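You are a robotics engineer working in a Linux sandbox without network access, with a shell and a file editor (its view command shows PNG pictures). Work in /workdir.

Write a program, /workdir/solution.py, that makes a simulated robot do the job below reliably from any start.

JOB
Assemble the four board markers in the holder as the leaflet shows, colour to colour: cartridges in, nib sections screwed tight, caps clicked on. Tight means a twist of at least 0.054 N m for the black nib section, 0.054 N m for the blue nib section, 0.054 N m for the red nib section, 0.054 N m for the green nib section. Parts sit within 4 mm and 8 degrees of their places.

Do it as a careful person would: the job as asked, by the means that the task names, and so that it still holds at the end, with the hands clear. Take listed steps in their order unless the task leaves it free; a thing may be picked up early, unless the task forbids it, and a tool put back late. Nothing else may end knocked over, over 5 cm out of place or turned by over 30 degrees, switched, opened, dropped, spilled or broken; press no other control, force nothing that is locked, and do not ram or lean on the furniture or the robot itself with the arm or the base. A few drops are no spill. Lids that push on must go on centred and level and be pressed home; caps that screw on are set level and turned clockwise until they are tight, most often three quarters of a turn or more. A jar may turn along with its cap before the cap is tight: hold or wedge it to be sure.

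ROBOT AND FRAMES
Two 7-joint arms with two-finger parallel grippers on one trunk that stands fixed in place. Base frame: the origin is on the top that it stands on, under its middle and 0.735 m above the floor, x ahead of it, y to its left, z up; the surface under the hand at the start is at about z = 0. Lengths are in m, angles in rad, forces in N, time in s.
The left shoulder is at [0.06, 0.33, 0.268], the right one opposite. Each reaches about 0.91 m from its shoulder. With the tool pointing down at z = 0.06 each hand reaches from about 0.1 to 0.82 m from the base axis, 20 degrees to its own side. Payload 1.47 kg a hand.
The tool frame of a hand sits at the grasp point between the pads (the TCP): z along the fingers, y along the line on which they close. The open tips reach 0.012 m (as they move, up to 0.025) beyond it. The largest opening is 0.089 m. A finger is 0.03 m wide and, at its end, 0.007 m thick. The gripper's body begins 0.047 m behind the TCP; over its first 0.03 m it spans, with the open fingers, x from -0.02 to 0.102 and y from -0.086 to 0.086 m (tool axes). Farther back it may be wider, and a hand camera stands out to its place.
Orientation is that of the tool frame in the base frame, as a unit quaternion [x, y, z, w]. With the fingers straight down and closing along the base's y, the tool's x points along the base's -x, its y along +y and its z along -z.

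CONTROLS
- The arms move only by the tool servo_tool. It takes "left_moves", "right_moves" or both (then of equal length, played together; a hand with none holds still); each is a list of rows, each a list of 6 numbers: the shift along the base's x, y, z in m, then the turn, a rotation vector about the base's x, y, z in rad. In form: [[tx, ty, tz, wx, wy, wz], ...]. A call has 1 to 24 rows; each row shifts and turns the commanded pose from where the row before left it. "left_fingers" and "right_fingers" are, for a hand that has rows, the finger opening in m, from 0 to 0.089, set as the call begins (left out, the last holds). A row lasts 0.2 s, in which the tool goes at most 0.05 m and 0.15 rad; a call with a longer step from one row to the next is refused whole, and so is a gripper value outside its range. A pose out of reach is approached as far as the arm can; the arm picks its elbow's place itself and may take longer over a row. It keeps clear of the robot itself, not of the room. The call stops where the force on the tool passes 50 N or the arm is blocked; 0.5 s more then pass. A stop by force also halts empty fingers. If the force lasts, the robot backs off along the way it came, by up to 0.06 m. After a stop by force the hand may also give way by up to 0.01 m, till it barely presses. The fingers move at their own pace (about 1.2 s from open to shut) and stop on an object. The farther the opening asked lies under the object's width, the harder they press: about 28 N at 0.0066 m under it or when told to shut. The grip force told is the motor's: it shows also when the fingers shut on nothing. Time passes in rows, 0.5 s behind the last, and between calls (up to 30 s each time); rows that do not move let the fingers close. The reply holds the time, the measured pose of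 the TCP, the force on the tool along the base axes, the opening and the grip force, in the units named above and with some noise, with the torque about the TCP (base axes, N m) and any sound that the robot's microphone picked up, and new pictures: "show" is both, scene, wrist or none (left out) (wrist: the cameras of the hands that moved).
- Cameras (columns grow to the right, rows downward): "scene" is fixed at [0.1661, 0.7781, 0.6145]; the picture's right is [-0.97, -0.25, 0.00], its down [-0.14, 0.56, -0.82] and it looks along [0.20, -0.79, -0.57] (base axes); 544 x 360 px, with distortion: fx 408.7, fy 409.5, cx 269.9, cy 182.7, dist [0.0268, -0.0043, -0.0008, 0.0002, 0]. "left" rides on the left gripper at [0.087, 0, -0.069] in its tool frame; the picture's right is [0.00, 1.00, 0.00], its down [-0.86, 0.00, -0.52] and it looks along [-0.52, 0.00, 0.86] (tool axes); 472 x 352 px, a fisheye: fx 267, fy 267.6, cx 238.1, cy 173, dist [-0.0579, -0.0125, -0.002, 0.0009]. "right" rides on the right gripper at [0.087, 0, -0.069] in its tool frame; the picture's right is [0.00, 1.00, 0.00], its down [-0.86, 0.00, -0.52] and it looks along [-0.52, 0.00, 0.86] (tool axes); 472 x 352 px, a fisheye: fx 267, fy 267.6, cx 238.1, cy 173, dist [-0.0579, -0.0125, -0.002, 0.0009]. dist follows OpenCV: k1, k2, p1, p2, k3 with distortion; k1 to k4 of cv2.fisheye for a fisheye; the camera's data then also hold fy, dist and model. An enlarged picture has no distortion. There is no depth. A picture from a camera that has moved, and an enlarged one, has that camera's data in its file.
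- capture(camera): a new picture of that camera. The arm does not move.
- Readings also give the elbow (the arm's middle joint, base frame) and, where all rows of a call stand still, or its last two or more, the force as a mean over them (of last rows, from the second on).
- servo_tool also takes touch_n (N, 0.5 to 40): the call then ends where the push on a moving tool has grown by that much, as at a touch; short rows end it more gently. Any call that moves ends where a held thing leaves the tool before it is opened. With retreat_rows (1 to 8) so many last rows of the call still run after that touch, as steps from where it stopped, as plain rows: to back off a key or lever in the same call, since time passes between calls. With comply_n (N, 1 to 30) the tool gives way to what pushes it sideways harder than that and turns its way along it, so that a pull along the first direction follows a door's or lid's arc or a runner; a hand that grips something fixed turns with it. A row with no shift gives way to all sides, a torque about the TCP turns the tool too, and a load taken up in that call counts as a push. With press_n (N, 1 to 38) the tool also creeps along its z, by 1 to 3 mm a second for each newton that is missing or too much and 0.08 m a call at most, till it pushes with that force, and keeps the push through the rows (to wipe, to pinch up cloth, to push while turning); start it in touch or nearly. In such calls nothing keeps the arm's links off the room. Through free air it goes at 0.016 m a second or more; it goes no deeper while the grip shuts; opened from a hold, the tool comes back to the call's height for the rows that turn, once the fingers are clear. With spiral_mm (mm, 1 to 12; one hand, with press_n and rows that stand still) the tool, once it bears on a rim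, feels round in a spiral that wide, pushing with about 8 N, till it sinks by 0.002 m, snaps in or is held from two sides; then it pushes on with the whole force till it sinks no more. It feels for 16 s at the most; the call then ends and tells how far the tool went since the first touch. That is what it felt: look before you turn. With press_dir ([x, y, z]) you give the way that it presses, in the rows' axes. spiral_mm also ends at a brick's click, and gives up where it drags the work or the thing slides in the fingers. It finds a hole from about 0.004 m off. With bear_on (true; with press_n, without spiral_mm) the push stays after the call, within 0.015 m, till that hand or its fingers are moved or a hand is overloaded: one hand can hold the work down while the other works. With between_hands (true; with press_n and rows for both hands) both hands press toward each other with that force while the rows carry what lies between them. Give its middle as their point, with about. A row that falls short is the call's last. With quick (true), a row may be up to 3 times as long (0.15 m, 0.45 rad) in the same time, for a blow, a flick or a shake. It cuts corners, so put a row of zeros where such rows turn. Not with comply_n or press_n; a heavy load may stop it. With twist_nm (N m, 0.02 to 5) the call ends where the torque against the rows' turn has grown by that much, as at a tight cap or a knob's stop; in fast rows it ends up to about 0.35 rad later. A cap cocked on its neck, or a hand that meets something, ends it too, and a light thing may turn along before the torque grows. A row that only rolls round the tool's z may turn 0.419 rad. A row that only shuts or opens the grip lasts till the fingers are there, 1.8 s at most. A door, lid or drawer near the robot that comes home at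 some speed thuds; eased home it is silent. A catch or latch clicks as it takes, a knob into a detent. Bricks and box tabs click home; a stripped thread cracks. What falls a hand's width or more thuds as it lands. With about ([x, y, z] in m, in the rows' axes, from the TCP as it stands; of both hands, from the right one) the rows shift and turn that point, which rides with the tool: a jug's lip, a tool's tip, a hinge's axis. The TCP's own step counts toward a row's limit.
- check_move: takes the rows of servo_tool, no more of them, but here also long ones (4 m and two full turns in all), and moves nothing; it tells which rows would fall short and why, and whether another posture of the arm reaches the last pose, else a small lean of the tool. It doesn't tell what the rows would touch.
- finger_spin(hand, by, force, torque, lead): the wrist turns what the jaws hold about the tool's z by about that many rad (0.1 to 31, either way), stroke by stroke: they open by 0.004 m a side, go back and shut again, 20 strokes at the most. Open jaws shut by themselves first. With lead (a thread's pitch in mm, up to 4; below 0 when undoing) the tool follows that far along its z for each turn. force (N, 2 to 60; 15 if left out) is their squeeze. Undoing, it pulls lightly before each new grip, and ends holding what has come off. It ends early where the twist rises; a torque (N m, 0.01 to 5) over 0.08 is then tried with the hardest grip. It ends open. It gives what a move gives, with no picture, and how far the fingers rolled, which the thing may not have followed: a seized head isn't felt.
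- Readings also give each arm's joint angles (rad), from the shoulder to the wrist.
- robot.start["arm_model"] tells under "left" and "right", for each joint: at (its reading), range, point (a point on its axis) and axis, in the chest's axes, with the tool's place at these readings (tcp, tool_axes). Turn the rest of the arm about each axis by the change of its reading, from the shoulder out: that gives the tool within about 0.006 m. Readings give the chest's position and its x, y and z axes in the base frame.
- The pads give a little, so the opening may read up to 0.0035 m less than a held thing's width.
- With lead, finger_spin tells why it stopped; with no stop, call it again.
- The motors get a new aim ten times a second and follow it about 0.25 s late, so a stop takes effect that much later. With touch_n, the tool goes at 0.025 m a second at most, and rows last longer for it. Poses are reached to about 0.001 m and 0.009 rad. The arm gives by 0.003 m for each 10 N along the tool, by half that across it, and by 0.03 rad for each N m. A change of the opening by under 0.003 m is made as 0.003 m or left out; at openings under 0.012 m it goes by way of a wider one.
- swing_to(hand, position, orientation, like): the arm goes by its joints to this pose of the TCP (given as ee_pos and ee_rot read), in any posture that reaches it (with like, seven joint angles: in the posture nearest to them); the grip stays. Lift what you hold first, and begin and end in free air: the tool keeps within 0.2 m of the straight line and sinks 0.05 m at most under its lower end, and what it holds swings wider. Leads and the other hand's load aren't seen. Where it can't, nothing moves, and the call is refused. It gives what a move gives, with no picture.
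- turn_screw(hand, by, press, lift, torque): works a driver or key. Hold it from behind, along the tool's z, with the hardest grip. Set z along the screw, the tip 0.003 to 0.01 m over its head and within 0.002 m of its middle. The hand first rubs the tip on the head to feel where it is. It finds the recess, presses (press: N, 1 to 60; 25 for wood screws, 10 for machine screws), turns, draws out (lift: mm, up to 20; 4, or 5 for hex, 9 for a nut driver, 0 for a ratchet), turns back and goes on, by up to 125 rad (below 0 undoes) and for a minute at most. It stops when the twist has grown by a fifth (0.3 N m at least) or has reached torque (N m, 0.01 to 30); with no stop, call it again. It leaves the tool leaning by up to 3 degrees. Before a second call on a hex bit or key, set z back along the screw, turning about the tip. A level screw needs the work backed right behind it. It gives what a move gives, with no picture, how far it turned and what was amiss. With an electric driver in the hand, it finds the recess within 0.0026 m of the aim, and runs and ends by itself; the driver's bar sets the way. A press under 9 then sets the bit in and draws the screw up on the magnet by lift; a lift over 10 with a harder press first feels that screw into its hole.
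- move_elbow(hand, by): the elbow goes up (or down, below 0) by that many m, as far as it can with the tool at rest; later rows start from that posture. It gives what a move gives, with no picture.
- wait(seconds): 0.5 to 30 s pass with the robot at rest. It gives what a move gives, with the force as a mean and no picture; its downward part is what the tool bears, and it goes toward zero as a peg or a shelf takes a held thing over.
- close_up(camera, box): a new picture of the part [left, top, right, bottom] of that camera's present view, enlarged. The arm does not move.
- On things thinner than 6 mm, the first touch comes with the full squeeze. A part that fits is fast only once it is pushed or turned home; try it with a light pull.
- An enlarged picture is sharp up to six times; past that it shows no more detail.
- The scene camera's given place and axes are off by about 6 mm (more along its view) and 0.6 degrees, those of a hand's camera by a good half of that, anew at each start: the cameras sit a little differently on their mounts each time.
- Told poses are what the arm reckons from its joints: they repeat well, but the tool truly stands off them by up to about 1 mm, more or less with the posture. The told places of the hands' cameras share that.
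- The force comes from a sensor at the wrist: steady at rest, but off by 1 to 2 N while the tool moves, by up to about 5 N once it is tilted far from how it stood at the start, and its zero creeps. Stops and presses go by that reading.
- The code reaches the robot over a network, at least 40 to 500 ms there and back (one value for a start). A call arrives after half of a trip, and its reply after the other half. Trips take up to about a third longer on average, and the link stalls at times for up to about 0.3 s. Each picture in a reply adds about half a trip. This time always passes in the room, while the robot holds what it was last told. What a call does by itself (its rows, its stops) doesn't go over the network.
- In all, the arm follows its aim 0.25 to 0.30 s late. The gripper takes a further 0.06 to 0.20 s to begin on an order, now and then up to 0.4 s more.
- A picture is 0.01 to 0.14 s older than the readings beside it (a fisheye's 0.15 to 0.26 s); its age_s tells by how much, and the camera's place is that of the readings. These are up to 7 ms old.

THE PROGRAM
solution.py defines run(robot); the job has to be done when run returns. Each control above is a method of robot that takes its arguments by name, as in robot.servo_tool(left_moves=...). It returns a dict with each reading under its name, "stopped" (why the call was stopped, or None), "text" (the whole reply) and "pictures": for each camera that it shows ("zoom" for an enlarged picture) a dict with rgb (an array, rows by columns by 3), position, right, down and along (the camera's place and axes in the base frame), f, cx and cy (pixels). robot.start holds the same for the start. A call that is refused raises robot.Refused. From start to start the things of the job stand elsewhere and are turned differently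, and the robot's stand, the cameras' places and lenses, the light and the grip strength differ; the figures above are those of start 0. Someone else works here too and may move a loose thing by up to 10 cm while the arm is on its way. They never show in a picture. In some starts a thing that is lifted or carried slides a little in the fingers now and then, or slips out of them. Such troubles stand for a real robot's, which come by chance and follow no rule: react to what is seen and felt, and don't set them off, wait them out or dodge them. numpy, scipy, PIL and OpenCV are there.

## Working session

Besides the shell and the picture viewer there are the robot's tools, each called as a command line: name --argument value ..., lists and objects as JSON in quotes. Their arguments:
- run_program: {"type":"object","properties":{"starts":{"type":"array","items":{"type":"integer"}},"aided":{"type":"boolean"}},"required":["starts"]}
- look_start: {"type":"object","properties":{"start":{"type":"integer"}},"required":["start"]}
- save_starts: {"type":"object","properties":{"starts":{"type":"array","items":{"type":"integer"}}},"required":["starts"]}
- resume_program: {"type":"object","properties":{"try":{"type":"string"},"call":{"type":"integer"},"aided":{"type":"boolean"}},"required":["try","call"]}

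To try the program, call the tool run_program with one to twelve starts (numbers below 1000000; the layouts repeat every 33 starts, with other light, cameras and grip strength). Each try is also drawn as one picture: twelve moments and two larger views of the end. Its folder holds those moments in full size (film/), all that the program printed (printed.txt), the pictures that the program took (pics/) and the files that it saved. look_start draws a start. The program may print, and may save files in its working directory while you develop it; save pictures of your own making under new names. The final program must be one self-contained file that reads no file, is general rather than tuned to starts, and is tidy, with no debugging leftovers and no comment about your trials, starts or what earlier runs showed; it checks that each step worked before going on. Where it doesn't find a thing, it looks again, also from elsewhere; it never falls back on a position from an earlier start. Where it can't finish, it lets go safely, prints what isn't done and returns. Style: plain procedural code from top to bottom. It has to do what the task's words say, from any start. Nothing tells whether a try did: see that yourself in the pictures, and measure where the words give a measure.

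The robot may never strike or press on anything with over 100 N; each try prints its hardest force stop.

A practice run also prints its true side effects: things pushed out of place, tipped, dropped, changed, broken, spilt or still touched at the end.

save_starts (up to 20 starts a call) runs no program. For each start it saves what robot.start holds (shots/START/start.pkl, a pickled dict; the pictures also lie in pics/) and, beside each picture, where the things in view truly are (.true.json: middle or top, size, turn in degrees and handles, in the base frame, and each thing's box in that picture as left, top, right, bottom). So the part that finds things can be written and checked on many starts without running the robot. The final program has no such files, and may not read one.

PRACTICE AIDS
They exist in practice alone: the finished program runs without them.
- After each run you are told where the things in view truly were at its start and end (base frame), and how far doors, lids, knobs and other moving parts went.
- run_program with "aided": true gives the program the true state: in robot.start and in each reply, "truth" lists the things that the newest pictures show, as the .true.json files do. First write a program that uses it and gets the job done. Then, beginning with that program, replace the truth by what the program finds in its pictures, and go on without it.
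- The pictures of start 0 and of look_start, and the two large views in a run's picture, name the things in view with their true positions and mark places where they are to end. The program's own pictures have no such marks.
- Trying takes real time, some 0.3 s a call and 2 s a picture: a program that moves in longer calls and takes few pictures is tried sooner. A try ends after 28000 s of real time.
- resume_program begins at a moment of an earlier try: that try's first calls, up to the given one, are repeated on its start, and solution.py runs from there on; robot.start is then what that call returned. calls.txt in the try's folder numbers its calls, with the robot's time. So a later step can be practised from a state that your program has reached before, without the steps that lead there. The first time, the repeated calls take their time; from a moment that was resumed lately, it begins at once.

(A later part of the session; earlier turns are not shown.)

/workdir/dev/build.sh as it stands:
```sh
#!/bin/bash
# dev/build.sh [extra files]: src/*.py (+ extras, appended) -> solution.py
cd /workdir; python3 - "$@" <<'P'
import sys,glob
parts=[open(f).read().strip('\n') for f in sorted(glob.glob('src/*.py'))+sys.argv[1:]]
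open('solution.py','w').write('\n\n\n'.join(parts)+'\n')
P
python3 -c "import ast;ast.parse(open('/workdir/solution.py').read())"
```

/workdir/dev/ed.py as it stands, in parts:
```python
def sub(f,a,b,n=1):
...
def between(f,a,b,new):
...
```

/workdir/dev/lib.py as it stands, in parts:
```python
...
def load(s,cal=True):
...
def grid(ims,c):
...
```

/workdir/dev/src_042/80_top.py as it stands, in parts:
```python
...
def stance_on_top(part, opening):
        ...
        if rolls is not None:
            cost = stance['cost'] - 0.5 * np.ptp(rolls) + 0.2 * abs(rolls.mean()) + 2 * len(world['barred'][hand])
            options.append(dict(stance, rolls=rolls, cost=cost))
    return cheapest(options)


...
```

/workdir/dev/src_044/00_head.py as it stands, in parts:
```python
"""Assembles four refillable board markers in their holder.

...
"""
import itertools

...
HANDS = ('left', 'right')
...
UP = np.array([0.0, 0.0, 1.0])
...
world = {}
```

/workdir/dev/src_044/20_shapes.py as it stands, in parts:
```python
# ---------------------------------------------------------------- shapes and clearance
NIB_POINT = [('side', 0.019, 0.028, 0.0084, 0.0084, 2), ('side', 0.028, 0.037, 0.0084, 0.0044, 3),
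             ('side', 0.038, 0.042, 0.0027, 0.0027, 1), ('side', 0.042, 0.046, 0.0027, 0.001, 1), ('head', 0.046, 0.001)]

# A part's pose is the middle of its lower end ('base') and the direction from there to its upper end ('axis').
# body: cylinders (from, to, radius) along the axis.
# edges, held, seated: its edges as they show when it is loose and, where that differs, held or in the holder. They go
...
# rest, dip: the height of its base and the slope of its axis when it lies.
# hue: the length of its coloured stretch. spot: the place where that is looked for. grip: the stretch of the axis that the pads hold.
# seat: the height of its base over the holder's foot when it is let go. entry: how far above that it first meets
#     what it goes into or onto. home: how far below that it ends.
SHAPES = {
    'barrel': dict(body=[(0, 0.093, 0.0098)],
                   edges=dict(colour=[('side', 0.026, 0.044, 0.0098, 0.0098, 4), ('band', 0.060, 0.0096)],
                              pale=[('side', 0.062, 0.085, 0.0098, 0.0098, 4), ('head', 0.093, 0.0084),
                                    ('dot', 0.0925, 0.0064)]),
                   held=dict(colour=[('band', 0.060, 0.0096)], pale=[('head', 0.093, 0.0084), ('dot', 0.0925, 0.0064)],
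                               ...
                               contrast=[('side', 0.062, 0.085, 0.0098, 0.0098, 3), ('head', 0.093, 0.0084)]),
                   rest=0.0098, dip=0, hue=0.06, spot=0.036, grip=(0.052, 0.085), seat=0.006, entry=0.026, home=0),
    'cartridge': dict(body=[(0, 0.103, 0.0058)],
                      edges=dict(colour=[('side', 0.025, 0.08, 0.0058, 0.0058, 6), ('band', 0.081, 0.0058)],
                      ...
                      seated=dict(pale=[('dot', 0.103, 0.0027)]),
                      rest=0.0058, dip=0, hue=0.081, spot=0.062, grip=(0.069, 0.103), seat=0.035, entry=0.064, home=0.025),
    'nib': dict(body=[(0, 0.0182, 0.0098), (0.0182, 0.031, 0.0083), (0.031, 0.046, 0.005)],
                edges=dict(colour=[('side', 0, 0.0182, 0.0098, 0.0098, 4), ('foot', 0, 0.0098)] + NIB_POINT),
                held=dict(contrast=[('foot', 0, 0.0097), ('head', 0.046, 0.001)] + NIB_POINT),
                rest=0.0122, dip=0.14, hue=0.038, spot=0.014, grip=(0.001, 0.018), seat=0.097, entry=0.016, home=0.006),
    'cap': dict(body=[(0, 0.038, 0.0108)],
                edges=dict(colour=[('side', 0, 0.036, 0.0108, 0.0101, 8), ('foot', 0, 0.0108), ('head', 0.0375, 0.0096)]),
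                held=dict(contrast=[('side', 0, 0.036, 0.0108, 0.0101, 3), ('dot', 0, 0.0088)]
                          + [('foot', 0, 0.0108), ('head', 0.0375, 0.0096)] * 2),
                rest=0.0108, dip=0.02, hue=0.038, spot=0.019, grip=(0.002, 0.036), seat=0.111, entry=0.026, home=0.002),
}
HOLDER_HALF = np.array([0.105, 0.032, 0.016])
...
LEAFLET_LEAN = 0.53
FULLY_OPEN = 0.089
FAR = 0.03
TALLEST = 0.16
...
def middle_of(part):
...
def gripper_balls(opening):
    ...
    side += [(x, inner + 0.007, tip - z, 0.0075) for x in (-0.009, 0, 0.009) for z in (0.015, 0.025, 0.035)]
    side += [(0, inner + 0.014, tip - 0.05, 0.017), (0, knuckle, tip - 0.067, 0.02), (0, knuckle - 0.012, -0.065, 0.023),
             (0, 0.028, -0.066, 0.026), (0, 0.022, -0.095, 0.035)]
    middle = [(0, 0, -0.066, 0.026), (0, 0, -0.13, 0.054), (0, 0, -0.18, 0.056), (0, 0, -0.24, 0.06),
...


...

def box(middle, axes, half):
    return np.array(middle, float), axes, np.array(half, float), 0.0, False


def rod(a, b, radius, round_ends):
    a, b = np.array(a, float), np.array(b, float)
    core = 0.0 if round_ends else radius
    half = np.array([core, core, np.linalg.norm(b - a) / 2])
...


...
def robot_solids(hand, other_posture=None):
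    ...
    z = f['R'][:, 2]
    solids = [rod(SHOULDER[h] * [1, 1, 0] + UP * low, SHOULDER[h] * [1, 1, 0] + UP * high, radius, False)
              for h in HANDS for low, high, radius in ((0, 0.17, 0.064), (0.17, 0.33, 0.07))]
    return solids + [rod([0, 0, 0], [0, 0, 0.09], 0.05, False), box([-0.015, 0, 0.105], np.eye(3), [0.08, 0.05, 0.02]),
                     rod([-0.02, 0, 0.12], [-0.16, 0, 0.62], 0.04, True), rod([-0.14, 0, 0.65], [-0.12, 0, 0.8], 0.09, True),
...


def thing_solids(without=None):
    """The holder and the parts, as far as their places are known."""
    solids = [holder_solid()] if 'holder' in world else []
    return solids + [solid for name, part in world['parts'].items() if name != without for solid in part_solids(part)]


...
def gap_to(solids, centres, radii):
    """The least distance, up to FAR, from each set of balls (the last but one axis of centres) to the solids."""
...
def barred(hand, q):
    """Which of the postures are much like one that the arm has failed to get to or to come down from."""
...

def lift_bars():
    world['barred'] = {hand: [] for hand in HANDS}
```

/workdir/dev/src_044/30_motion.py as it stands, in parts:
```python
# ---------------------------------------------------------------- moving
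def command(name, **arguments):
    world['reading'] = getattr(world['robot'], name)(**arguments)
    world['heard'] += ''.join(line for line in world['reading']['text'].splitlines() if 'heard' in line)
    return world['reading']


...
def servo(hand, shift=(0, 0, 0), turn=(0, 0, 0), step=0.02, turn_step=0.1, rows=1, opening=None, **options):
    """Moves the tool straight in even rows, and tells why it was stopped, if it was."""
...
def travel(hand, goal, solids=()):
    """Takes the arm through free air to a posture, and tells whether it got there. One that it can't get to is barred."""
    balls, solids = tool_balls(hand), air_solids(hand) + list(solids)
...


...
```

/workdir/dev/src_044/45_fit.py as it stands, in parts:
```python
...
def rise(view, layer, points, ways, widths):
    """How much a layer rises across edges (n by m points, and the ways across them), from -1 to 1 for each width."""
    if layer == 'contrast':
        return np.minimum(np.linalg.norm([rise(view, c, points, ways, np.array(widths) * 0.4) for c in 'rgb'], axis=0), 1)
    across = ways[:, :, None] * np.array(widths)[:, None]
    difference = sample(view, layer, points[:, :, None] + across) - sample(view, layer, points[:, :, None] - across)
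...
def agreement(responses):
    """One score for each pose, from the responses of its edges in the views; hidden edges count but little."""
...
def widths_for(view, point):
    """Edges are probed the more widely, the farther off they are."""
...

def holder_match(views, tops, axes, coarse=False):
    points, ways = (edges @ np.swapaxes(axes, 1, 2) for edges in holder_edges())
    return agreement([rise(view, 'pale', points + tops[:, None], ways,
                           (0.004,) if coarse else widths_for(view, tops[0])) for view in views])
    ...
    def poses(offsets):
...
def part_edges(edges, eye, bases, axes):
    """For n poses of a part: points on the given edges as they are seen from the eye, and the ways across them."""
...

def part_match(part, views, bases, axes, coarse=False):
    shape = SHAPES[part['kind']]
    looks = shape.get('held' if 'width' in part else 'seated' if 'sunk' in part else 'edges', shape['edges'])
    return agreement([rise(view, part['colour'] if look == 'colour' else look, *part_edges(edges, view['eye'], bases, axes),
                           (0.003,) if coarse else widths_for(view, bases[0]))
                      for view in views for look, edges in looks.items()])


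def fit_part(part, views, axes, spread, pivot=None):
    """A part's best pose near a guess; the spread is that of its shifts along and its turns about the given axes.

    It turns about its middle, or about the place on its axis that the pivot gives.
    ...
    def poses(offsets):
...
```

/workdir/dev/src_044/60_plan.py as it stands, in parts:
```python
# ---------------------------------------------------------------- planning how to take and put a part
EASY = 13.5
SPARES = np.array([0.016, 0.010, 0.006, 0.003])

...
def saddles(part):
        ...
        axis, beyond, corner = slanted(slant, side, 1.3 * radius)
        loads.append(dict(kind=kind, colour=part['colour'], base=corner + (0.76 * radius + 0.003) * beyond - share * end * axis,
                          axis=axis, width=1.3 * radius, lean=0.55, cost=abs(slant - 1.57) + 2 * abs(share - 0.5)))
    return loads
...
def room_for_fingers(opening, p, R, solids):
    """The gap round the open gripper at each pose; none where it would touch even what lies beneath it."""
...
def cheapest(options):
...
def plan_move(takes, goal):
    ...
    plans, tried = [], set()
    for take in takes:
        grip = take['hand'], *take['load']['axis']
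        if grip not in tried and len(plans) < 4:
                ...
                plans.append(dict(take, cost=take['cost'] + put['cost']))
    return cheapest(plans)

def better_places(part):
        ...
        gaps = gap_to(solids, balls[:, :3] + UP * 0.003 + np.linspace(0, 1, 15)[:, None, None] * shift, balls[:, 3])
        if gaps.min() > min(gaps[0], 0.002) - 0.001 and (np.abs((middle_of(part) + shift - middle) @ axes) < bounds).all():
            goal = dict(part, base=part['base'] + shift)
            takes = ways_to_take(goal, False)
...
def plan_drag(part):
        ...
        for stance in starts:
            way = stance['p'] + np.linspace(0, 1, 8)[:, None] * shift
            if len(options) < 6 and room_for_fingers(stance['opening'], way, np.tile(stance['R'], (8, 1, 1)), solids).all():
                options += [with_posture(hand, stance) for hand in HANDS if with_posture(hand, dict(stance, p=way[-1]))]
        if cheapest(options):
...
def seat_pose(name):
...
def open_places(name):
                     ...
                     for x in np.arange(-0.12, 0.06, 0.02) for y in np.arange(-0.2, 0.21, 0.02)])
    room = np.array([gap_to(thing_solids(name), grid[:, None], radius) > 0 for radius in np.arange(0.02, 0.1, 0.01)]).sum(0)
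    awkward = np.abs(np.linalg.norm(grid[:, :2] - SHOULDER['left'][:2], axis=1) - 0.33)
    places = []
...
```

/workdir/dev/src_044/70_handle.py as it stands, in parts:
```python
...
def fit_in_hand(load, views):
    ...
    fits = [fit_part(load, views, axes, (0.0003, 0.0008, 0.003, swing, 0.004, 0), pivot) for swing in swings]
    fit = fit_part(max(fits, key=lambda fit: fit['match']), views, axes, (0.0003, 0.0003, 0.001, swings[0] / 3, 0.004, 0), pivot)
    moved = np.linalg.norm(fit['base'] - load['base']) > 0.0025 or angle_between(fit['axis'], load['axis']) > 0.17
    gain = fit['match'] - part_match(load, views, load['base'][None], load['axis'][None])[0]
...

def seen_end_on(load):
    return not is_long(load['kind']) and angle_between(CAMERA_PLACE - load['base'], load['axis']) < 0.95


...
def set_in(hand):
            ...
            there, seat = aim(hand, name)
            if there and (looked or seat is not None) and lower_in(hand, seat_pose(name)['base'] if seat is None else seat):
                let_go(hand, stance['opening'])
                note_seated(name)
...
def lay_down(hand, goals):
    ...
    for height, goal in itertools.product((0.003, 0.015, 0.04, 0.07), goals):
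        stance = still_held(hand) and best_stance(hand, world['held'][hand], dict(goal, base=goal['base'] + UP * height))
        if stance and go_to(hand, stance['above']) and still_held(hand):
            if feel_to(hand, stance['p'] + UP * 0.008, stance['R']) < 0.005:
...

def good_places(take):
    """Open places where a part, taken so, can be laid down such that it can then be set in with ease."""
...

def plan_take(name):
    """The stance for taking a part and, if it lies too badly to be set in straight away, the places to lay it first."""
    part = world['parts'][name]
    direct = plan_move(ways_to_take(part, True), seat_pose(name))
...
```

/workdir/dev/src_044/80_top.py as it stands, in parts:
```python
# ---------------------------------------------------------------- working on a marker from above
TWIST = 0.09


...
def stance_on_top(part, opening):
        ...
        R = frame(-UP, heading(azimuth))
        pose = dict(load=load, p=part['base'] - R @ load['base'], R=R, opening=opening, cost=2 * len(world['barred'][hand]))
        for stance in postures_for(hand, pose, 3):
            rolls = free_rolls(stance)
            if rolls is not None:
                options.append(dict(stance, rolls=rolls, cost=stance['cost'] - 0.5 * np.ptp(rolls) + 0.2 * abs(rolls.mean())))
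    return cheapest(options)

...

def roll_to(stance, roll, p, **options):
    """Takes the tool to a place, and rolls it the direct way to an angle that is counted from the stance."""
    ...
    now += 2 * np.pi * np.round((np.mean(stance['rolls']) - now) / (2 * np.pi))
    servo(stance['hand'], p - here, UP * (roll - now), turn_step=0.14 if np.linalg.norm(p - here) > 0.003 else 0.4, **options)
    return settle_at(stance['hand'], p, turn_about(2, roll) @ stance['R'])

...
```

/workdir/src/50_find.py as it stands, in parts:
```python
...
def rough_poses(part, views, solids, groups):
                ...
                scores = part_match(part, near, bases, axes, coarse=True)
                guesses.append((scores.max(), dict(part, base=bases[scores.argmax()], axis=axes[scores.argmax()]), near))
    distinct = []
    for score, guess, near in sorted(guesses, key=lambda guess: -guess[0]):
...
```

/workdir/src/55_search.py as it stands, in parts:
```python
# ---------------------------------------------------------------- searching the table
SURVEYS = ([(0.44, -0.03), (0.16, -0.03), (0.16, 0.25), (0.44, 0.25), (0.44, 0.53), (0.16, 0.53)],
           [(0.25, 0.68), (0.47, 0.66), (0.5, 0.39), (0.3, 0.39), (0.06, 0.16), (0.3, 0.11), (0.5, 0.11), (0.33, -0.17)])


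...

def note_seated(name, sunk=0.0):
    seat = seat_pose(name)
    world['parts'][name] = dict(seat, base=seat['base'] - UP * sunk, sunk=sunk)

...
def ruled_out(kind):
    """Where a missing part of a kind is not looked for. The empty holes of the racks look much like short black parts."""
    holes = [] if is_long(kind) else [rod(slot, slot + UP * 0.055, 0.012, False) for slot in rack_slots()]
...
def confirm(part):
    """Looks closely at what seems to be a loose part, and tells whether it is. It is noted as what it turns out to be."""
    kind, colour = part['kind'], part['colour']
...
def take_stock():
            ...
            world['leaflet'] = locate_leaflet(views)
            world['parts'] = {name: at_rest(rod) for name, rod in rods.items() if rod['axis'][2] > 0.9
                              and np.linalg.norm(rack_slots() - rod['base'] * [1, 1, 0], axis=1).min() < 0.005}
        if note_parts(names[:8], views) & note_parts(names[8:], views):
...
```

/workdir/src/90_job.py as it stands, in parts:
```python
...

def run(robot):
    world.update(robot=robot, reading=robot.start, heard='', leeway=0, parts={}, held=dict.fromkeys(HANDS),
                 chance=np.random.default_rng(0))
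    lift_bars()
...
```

```bash
cd /workdir && python3 - <<'E'
exec(open('dev/ed.py').read())
f='src/00_head.py'
between(f,'"""Assembles','import itertools','''"""Assembles four refillable board markers in their holder: barrels, cartridges, nib sections, caps, in this order.

Everything is found with the hand cameras, which are first calibrated on their own fingers. One arm works at a time
while the other is parked. A part is taken, regripped by way of the board if it lies badly, and felt into its place.
Nib sections are then screwed down to a set twist and caps pressed home, and each result is checked by sight. What has
moved or slipped is looked for anew. Lengths are in m, angles in rad, forces in N, all in the base frame.
"""
''')
f='src/20_shapes.py'
sub(f,'FULLY_OPEN = 0.089\n','')
between(f,'NIB_POINT = ',"\n# A part's pose",'''NIB_POINT = [('side', 0.019, 0.028, 0.0084, 0.0084, 2), ('side', 0.028, 0.037, 0.0084, 0.0044, 3),
             ('side', 0.038, 0.042, 0.0027, 0.0027, 1), ('side', 0.042, 0.046, 0.0027, 0.001, 1),
             ('head', 0.046, 0.001)]
''')
sub(f,"""# hue: the length of its coloured stretch. spot: the place where that is looked for. grip: the stretch of the axis that the pads hold.
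""","""# hue: the length of its coloured stretch. spot: the place on the axis where that colour is looked for.
# grip: the stretch of the axis that the pads hold.
""")
sub(f,"""rest=0.0098, dip=0, hue=0.06, spot=0.036, grip=(0.052, 0.085), seat=0.006, entry=0.026, home=0),""","""rest=0.0098, dip=0, hue=0.06, spot=0.036, grip=(0.052, 0.085),
                   seat=0.006, entry=0.026, home=0),""")
sub(f,"""grip=(0.069, 0.103), seat=0.035""","""grip=(0.069, 0.103),
                      seat=0.035""")
sub(f,"""grip=(0.001, 0.018), seat=0.097""","""grip=(0.001, 0.018),
                seat=0.097""")
sub(f,"""grip=(0.002, 0.036), seat=0.111""","""grip=(0.002, 0.036),
                seat=0.111""")
sub(f,"""('foot', 0, 0.0108), ('head', 0.0375, 0.0096)]),
                held""","""('foot', 0, 0.0108),
                                   ('head', 0.0375, 0.0096)]),
                held""")
sub(f,"""    side += [(0, inner + 0.014, tip - 0.05, 0.017), (0, knuckle, tip - 0.067, 0.02), (0, knuckle - 0.012, -0.065, 0.023),
             (0, 0.028,""","""    side += [(0, inner + 0.014, tip - 0.05, 0.017), (0, knuckle, tip - 0.067, 0.02),
             (0, knuckle - 0.012, -0.065, 0.023), (0, 0.028,""")
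between(f,"    return solids + [rod([0, 0, 0], [0, 0, 0.09]","\n\ndef thing_solids","""    stand = [rod([0, 0, 0], [0, 0, 0.09], 0.05, False), box([-0.015, 0, 0.105], np.eye(3), [0.08, 0.05, 0.02]),
             rod([-0.02, 0, 0.12], [-0.16, 0, 0.62], 0.04, True), rod([-0.14, 0, 0.65], [-0.12, 0, 0.8], 0.09, True)]
    arm = [rod(SHOULDER[other], f['elbow'], 0.1, True), rod(f['elbow'], f['wrist'], 0.11, True),
           rod(f['p'] - 0.04 * z, f['p'] - 0.22 * z, 0.12, True)]
    return solids + stand + arm
""")
sub(f,"""    solids = [rod(SHOULDER[h] * [1, 1, 0] + UP * low, SHOULDER[h] * [1, 1, 0] + UP * high, radius, False)
              for h in HANDS""","""    columns = [rod(SHOULDER[h] * [1, 1, 0] + UP * low, SHOULDER[h] * [1, 1, 0] + UP * high, radius, False)
               for h in HANDS""")
sub(f,"return solids + stand + arm","return columns + stand + arm")
sub(f,"""def box(middle, axes, half):
""",'''def box(middle, axes, half):
    """A solid: its middle, axes and half sizes, the radius by which it is rounded, and whether it is a cylinder."""
''')
sub(f,"""def rod(a, b, radius, round_ends):
""",'''def rod(a, b, radius, round_ends):
    """A round solid between two points."""
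''')
sub(f,"""def lift_bars():
""",'''def lift_bars():
    """Allows all postures again."""
''')
f='src/30_motion.py'
sub(f,"""def command(name, **arguments):
""",'''def command(name, **arguments):
    """Calls the robot, and keeps its readings and what it has heard."""
''')
sub(f,'''"""Takes the arm through free air to a posture, and tells whether it got there. One that it can't get to is barred."""''','''"""Takes the arm through free air to a posture, and tells whether it got there. If not, the posture is barred."""''')
f='src/45_fit.py'
sub(f,"""        return np.minimum(np.linalg.norm([rise(view, c, points, ways, np.array(widths) * 0.4) for c in 'rgb'], axis=0), 1)
""","""        channels = [rise(view, channel, points, ways, np.array(widths) * 0.4) for channel in 'rgb']
        return np.minimum(np.linalg.norm(channels, axis=0), 1)
""")
sub(f,"""def holder_match(views, tops, axes, coarse=False):
""",'''def holder_match(views, tops, axes, coarse=False):
    """How well the views show the holder at each of the poses."""
''')
between(f,"def part_match","\n\ndef fit_part",'''def part_match(part, views, bases, axes, coarse=False):
    """How well the views show a part at each of the poses."""
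    shape = SHAPES[part['kind']]
    looks = shape.get('held' if 'width' in part else 'seated' if 'sunk' in part else 'edges', shape['edges'])
    return agreement([rise(view, part['colour'] if look == 'colour' else look,
                           *part_edges(edges, view['eye'], bases, axes),
                           (0.003,) if coarse else widths_for(view, bases[0]))
                      for view in views for look, edges in looks.items()])
''')
f='src/50_find.py'
sub(f,"""                guesses.append((scores.max(), dict(part, base=bases[scores.argmax()], axis=axes[scores.argmax()]), near))
""","""                best = scores.argmax()
                guesses.append((scores[best], dict(part, base=bases[best], axis=axes[best]), near))
""")
f='src/55_search.py'
sub(f,"""           [(0.25, 0.68), (0.47, 0.66), (0.5, 0.39), (0.3, 0.39), (0.06, 0.16), (0.3, 0.11), (0.5, 0.11), (0.33, -0.17)])""","""           [(0.25, 0.68), (0.47, 0.66), (0.5, 0.39), (0.3, 0.39), (0.06, 0.16), (0.3, 0.11), (0.5, 0.11),
            (0.33, -0.17)])""")
sub(f,"SURVEYS = (","# Two sets of places to look at, each of which covers the table in front of the robot.\nSURVEYS = (")
sub(f,'''"""Where a missing part of a kind is not looked for. The empty holes of the racks look much like short black parts."""''','''"""Where a missing part is not looked for. The empty holes of the racks look much like short black parts."""''')
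sub(f,'''"""Looks closely at what seems to be a loose part, and tells whether it is. It is noted as what it turns out to be."""''','''"""Looks closely at what seems to be a loose part, notes what it turns out to be, and tells whether it is that."""''')
sub(f,"""def note_seated(name, sunk=0.0):
""",'''def note_seated(name, sunk=0.0):
    """Notes a part as being in the holder, so far below its seat."""
''')
sub(f,"""            world['parts'] = {name: at_rest(rod) for name, rod in rods.items() if rod['axis'][2] > 0.9
                              and np.linalg.norm(rack_slots() - rod['base'] * [1, 1, 0], axis=1).min() < 0.005}""","""            world['parts'] = {name: at_rest(part) for name, part in rods.items() if part['axis'][2] > 0.9
                              and np.linalg.norm(rack_slots() - part['base'] * [1, 1, 0], axis=1).min() < 0.005}""")
f='src/60_plan.py'
sub(f,"""EASY = 13.5
SPARES""","""# A load is a part's pose in the tool frame. A stance is a hand's pose, opening and posture with a load at some pose.
# EASY is the highest cost at which a part is set in without regripping; SPARES are openings beyond a part's width.
EASY = 13.5
SPARES""")
sub(f,"""        loads.append(dict(kind=kind, colour=part['colour'], base=corner + (0.76 * radius + 0.003) * beyond - share * end * axis,
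                          axis=axis, width=1.3 * radius, lean=0.55, cost=abs(slant - 1.57) + 2 * abs(share - 0.5)))""","""        base = corner + (0.76 * radius + 0.003) * beyond - share * end * axis
        loads.append(dict(kind=kind, colour=part['colour'], base=base, axis=axis, width=1.3 * radius, lean=0.55,
                          cost=abs(slant - 1.57) + 2 * abs(share - 0.5)))""")
between(f,"    for take in takes:\n        grip","    return cheapest(plans)","""    for stance in takes:
        grip = stance['hand'], *stance['load']['axis']
        if grip not in tried and len(plans) < 4:
            tried.add(grip)
            put = best_stance(stance['hand'], stance['load'], goal)
            if put:
                plans.append(dict(stance, cost=stance['cost'] + put['cost']))
""")
sub(f,"""        if gaps.min() > min(gaps[0], 0.002) - 0.001 and (np.abs((middle_of(part) + shift - middle) @ axes) < bounds).all():
""","""        near_board = (np.abs((middle_of(part) + shift - middle) @ axes) < bounds).all()
        if near_board and gaps.min() > min(gaps[0], 0.002) - 0.001:
""")
sub(f,"""            way = stance['p'] + np.linspace(0, 1, 8)[:, None] * shift
            if len(options) < 6 and room_for_fingers(stance['opening'], way, np.tile(stance['R'], (8, 1, 1)), solids).all():
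""","""            way, R = stance['p'] + np.linspace(0, 1, 8)[:, None] * shift, np.tile(stance['R'], (8, 1, 1))
            if len(options) < 6 and room_for_fingers(stance['opening'], way, R, solids).all():
""")
sub(f,"""    room = np.array([gap_to(thing_solids(name), grid[:, None], radius) > 0 for radius in np.arange(0.02, 0.1, 0.01)]).sum(0)
""","""    room = sum(gap_to(thing_solids(name), grid[:, None], radius) > 0 for radius in np.arange(0.02, 0.1, 0.01))
""")
f='src/70_handle.py'
sub(f,"""    fit = fit_part(max(fits, key=lambda fit: fit['match']), views, axes, (0.0003, 0.0003, 0.001, swings[0] / 3, 0.004, 0), pivot)
""","""    fit = max(fits, key=lambda fit: fit['match'])
    fit = fit_part(fit, views, axes, (0.0003, 0.0003, 0.001, swings[0] / 3, 0.004, 0), pivot)
""")
sub(f,"""            if there and (looked or seat is not None) and lower_in(hand, seat_pose(name)['base'] if seat is None else seat):
""","""            if there and looked and seat is None:
                seat = seat_pose(name)['base']
            if seat is not None and lower_in(hand, seat):
""")
sub(f,"""        stance = still_held(hand) and best_stance(hand, world['held'][hand], dict(goal, base=goal['base'] + UP * height))
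""","""        raised = dict(goal, base=goal['base'] + UP * height)
        stance = still_held(hand) and best_stance(hand, world['held'][hand], raised)
""")
between(f,"def good_places","\n\ndef plan_take",'''def good_places(stance):
    """Open places where a part, taken in this stance, can be laid down such that it can then be set in with ease."""
    name, found = (stance['load']['kind'], stance['load']['colour']), []
    for goal in open_places(name):
        if len(found) < 2 and best_stance(stance['hand'], stance['load'], goal):
            plan = plan_move(ways_to_take(goal, True), seat_pose(name))
            if plan and plan['cost'] < EASY:
                found.append(goal)
    return found
''')
sub(f,"""def seen_end_on(load):
""",'''def seen_end_on(load):
    """Whether the camera looks at a short load much along its axis."""
''')
f='src/80_top.py'
sub(f,"TWIST = 0.09\n","# The twist, in N m, at which a nib section is taken as tight; the job asks for 0.054.\nTWIST = 0.09\n")
sub(f,"""        pose = dict(load=load, p=part['base'] - R @ load['base'], R=R, opening=opening, cost=2 * len(world['barred'][hand]))
""","""        failures = len(world['barred'][hand])
        pose = dict(load=load, p=part['base'] - R @ load['base'], R=R, opening=opening, cost=2 * failures)
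""")
sub(f,"""                options.append(dict(stance, rolls=rolls, cost=stance['cost'] - 0.5 * np.ptp(rolls) + 0.2 * abs(rolls.mean())))
""","""                cost = stance['cost'] - 0.5 * np.ptp(rolls) + 0.2 * abs(rolls.mean())
                options.append(dict(stance, rolls=rolls, cost=cost))
""")
sub(f,"""    servo(stance['hand'], p - here, UP * (roll - now), turn_step=0.14 if np.linalg.norm(p - here) > 0.003 else 0.4, **options)
""","""    servo(stance['hand'], p - here, UP * (roll - now), turn_step=0.14 if np.linalg.norm(p - here) > 0.003 else 0.4)
""")
sub(f,"def roll_to(stance, roll, p, **options):","def roll_to(stance, roll, p):")
f='src/90_job.py'
sub(f,"""def run(robot):
""",'''def run(robot):
    """Does the job, clears both hands away, and says what is left undone."""
''')
E
dev/build.sh; grep -n "roll_to(" solution.py; awk 'length>120{print FILENAME": "FNR": "length}' solution.py; grep -n -i -E "trial|start [0-9]|run [0-9]|debug|layout|TODO|truth|pickle|open\(" solution.py; diff <(cd dev/src_044; cat *.py) <(cat src/*.py) | grep -c '^[<>]'; sed -n '/^def set_in/,/^def lay_down/p' solution.py
```

```text
1735:def roll_to(stance, roll, p):
1751:        roll_to(stance, roll, hover)
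1796:    roll_to(stance, np.mean(stance['rolls']) + angle / 2, p)
1817:            roll_to(stance, stance['rolls'][1], p + UP * max(to_go, 0))
169
def set_in(hand):
    """Sets the held part in its place in the holder and lets go of it; tells whether it did."""
    name, looked = (world['held'][hand]['kind'], world['held'][hand]['colour']), False
    for _ in range(4):
        stance = still_held(hand) and best_stance(hand, world['held'][hand], seat_pose(name))
        if not stance:
            return False
        if go_to(hand, stance['above']) and still_held(hand):
            there, seat = aim(hand, name)
            if there and looked and seat is None:
                seat = seat_pose(name)['base']
            if seat is not None and lower_in(hand, seat):
                let_go(hand, stance['opening'])
                note_seated(name)
                return True
            if looked:
                world['barred'][hand].append(stance['above'])
            rise_clear(hand)
            looked = still_held(hand) and look_for_holder()
    return False


def lay_down(hand, goals):
```

```bash
cd /workdir && dev/build.sh && md5sum solution.py && rm -rf dev/src_045 && cp -r src dev/src_045 && cp solution.py dev/final_045.py && python3 -c "
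import importlib.util as u; s=u.spec_from_file_location('s','solution.py'); m=u.module_from_spec(s); s.loader.exec_module(m); print(m.run)"
```

```text
726fc14b21ec9b79a2777232ed253e56  solution.py
<function run at 0x7f8c4962b060>
```

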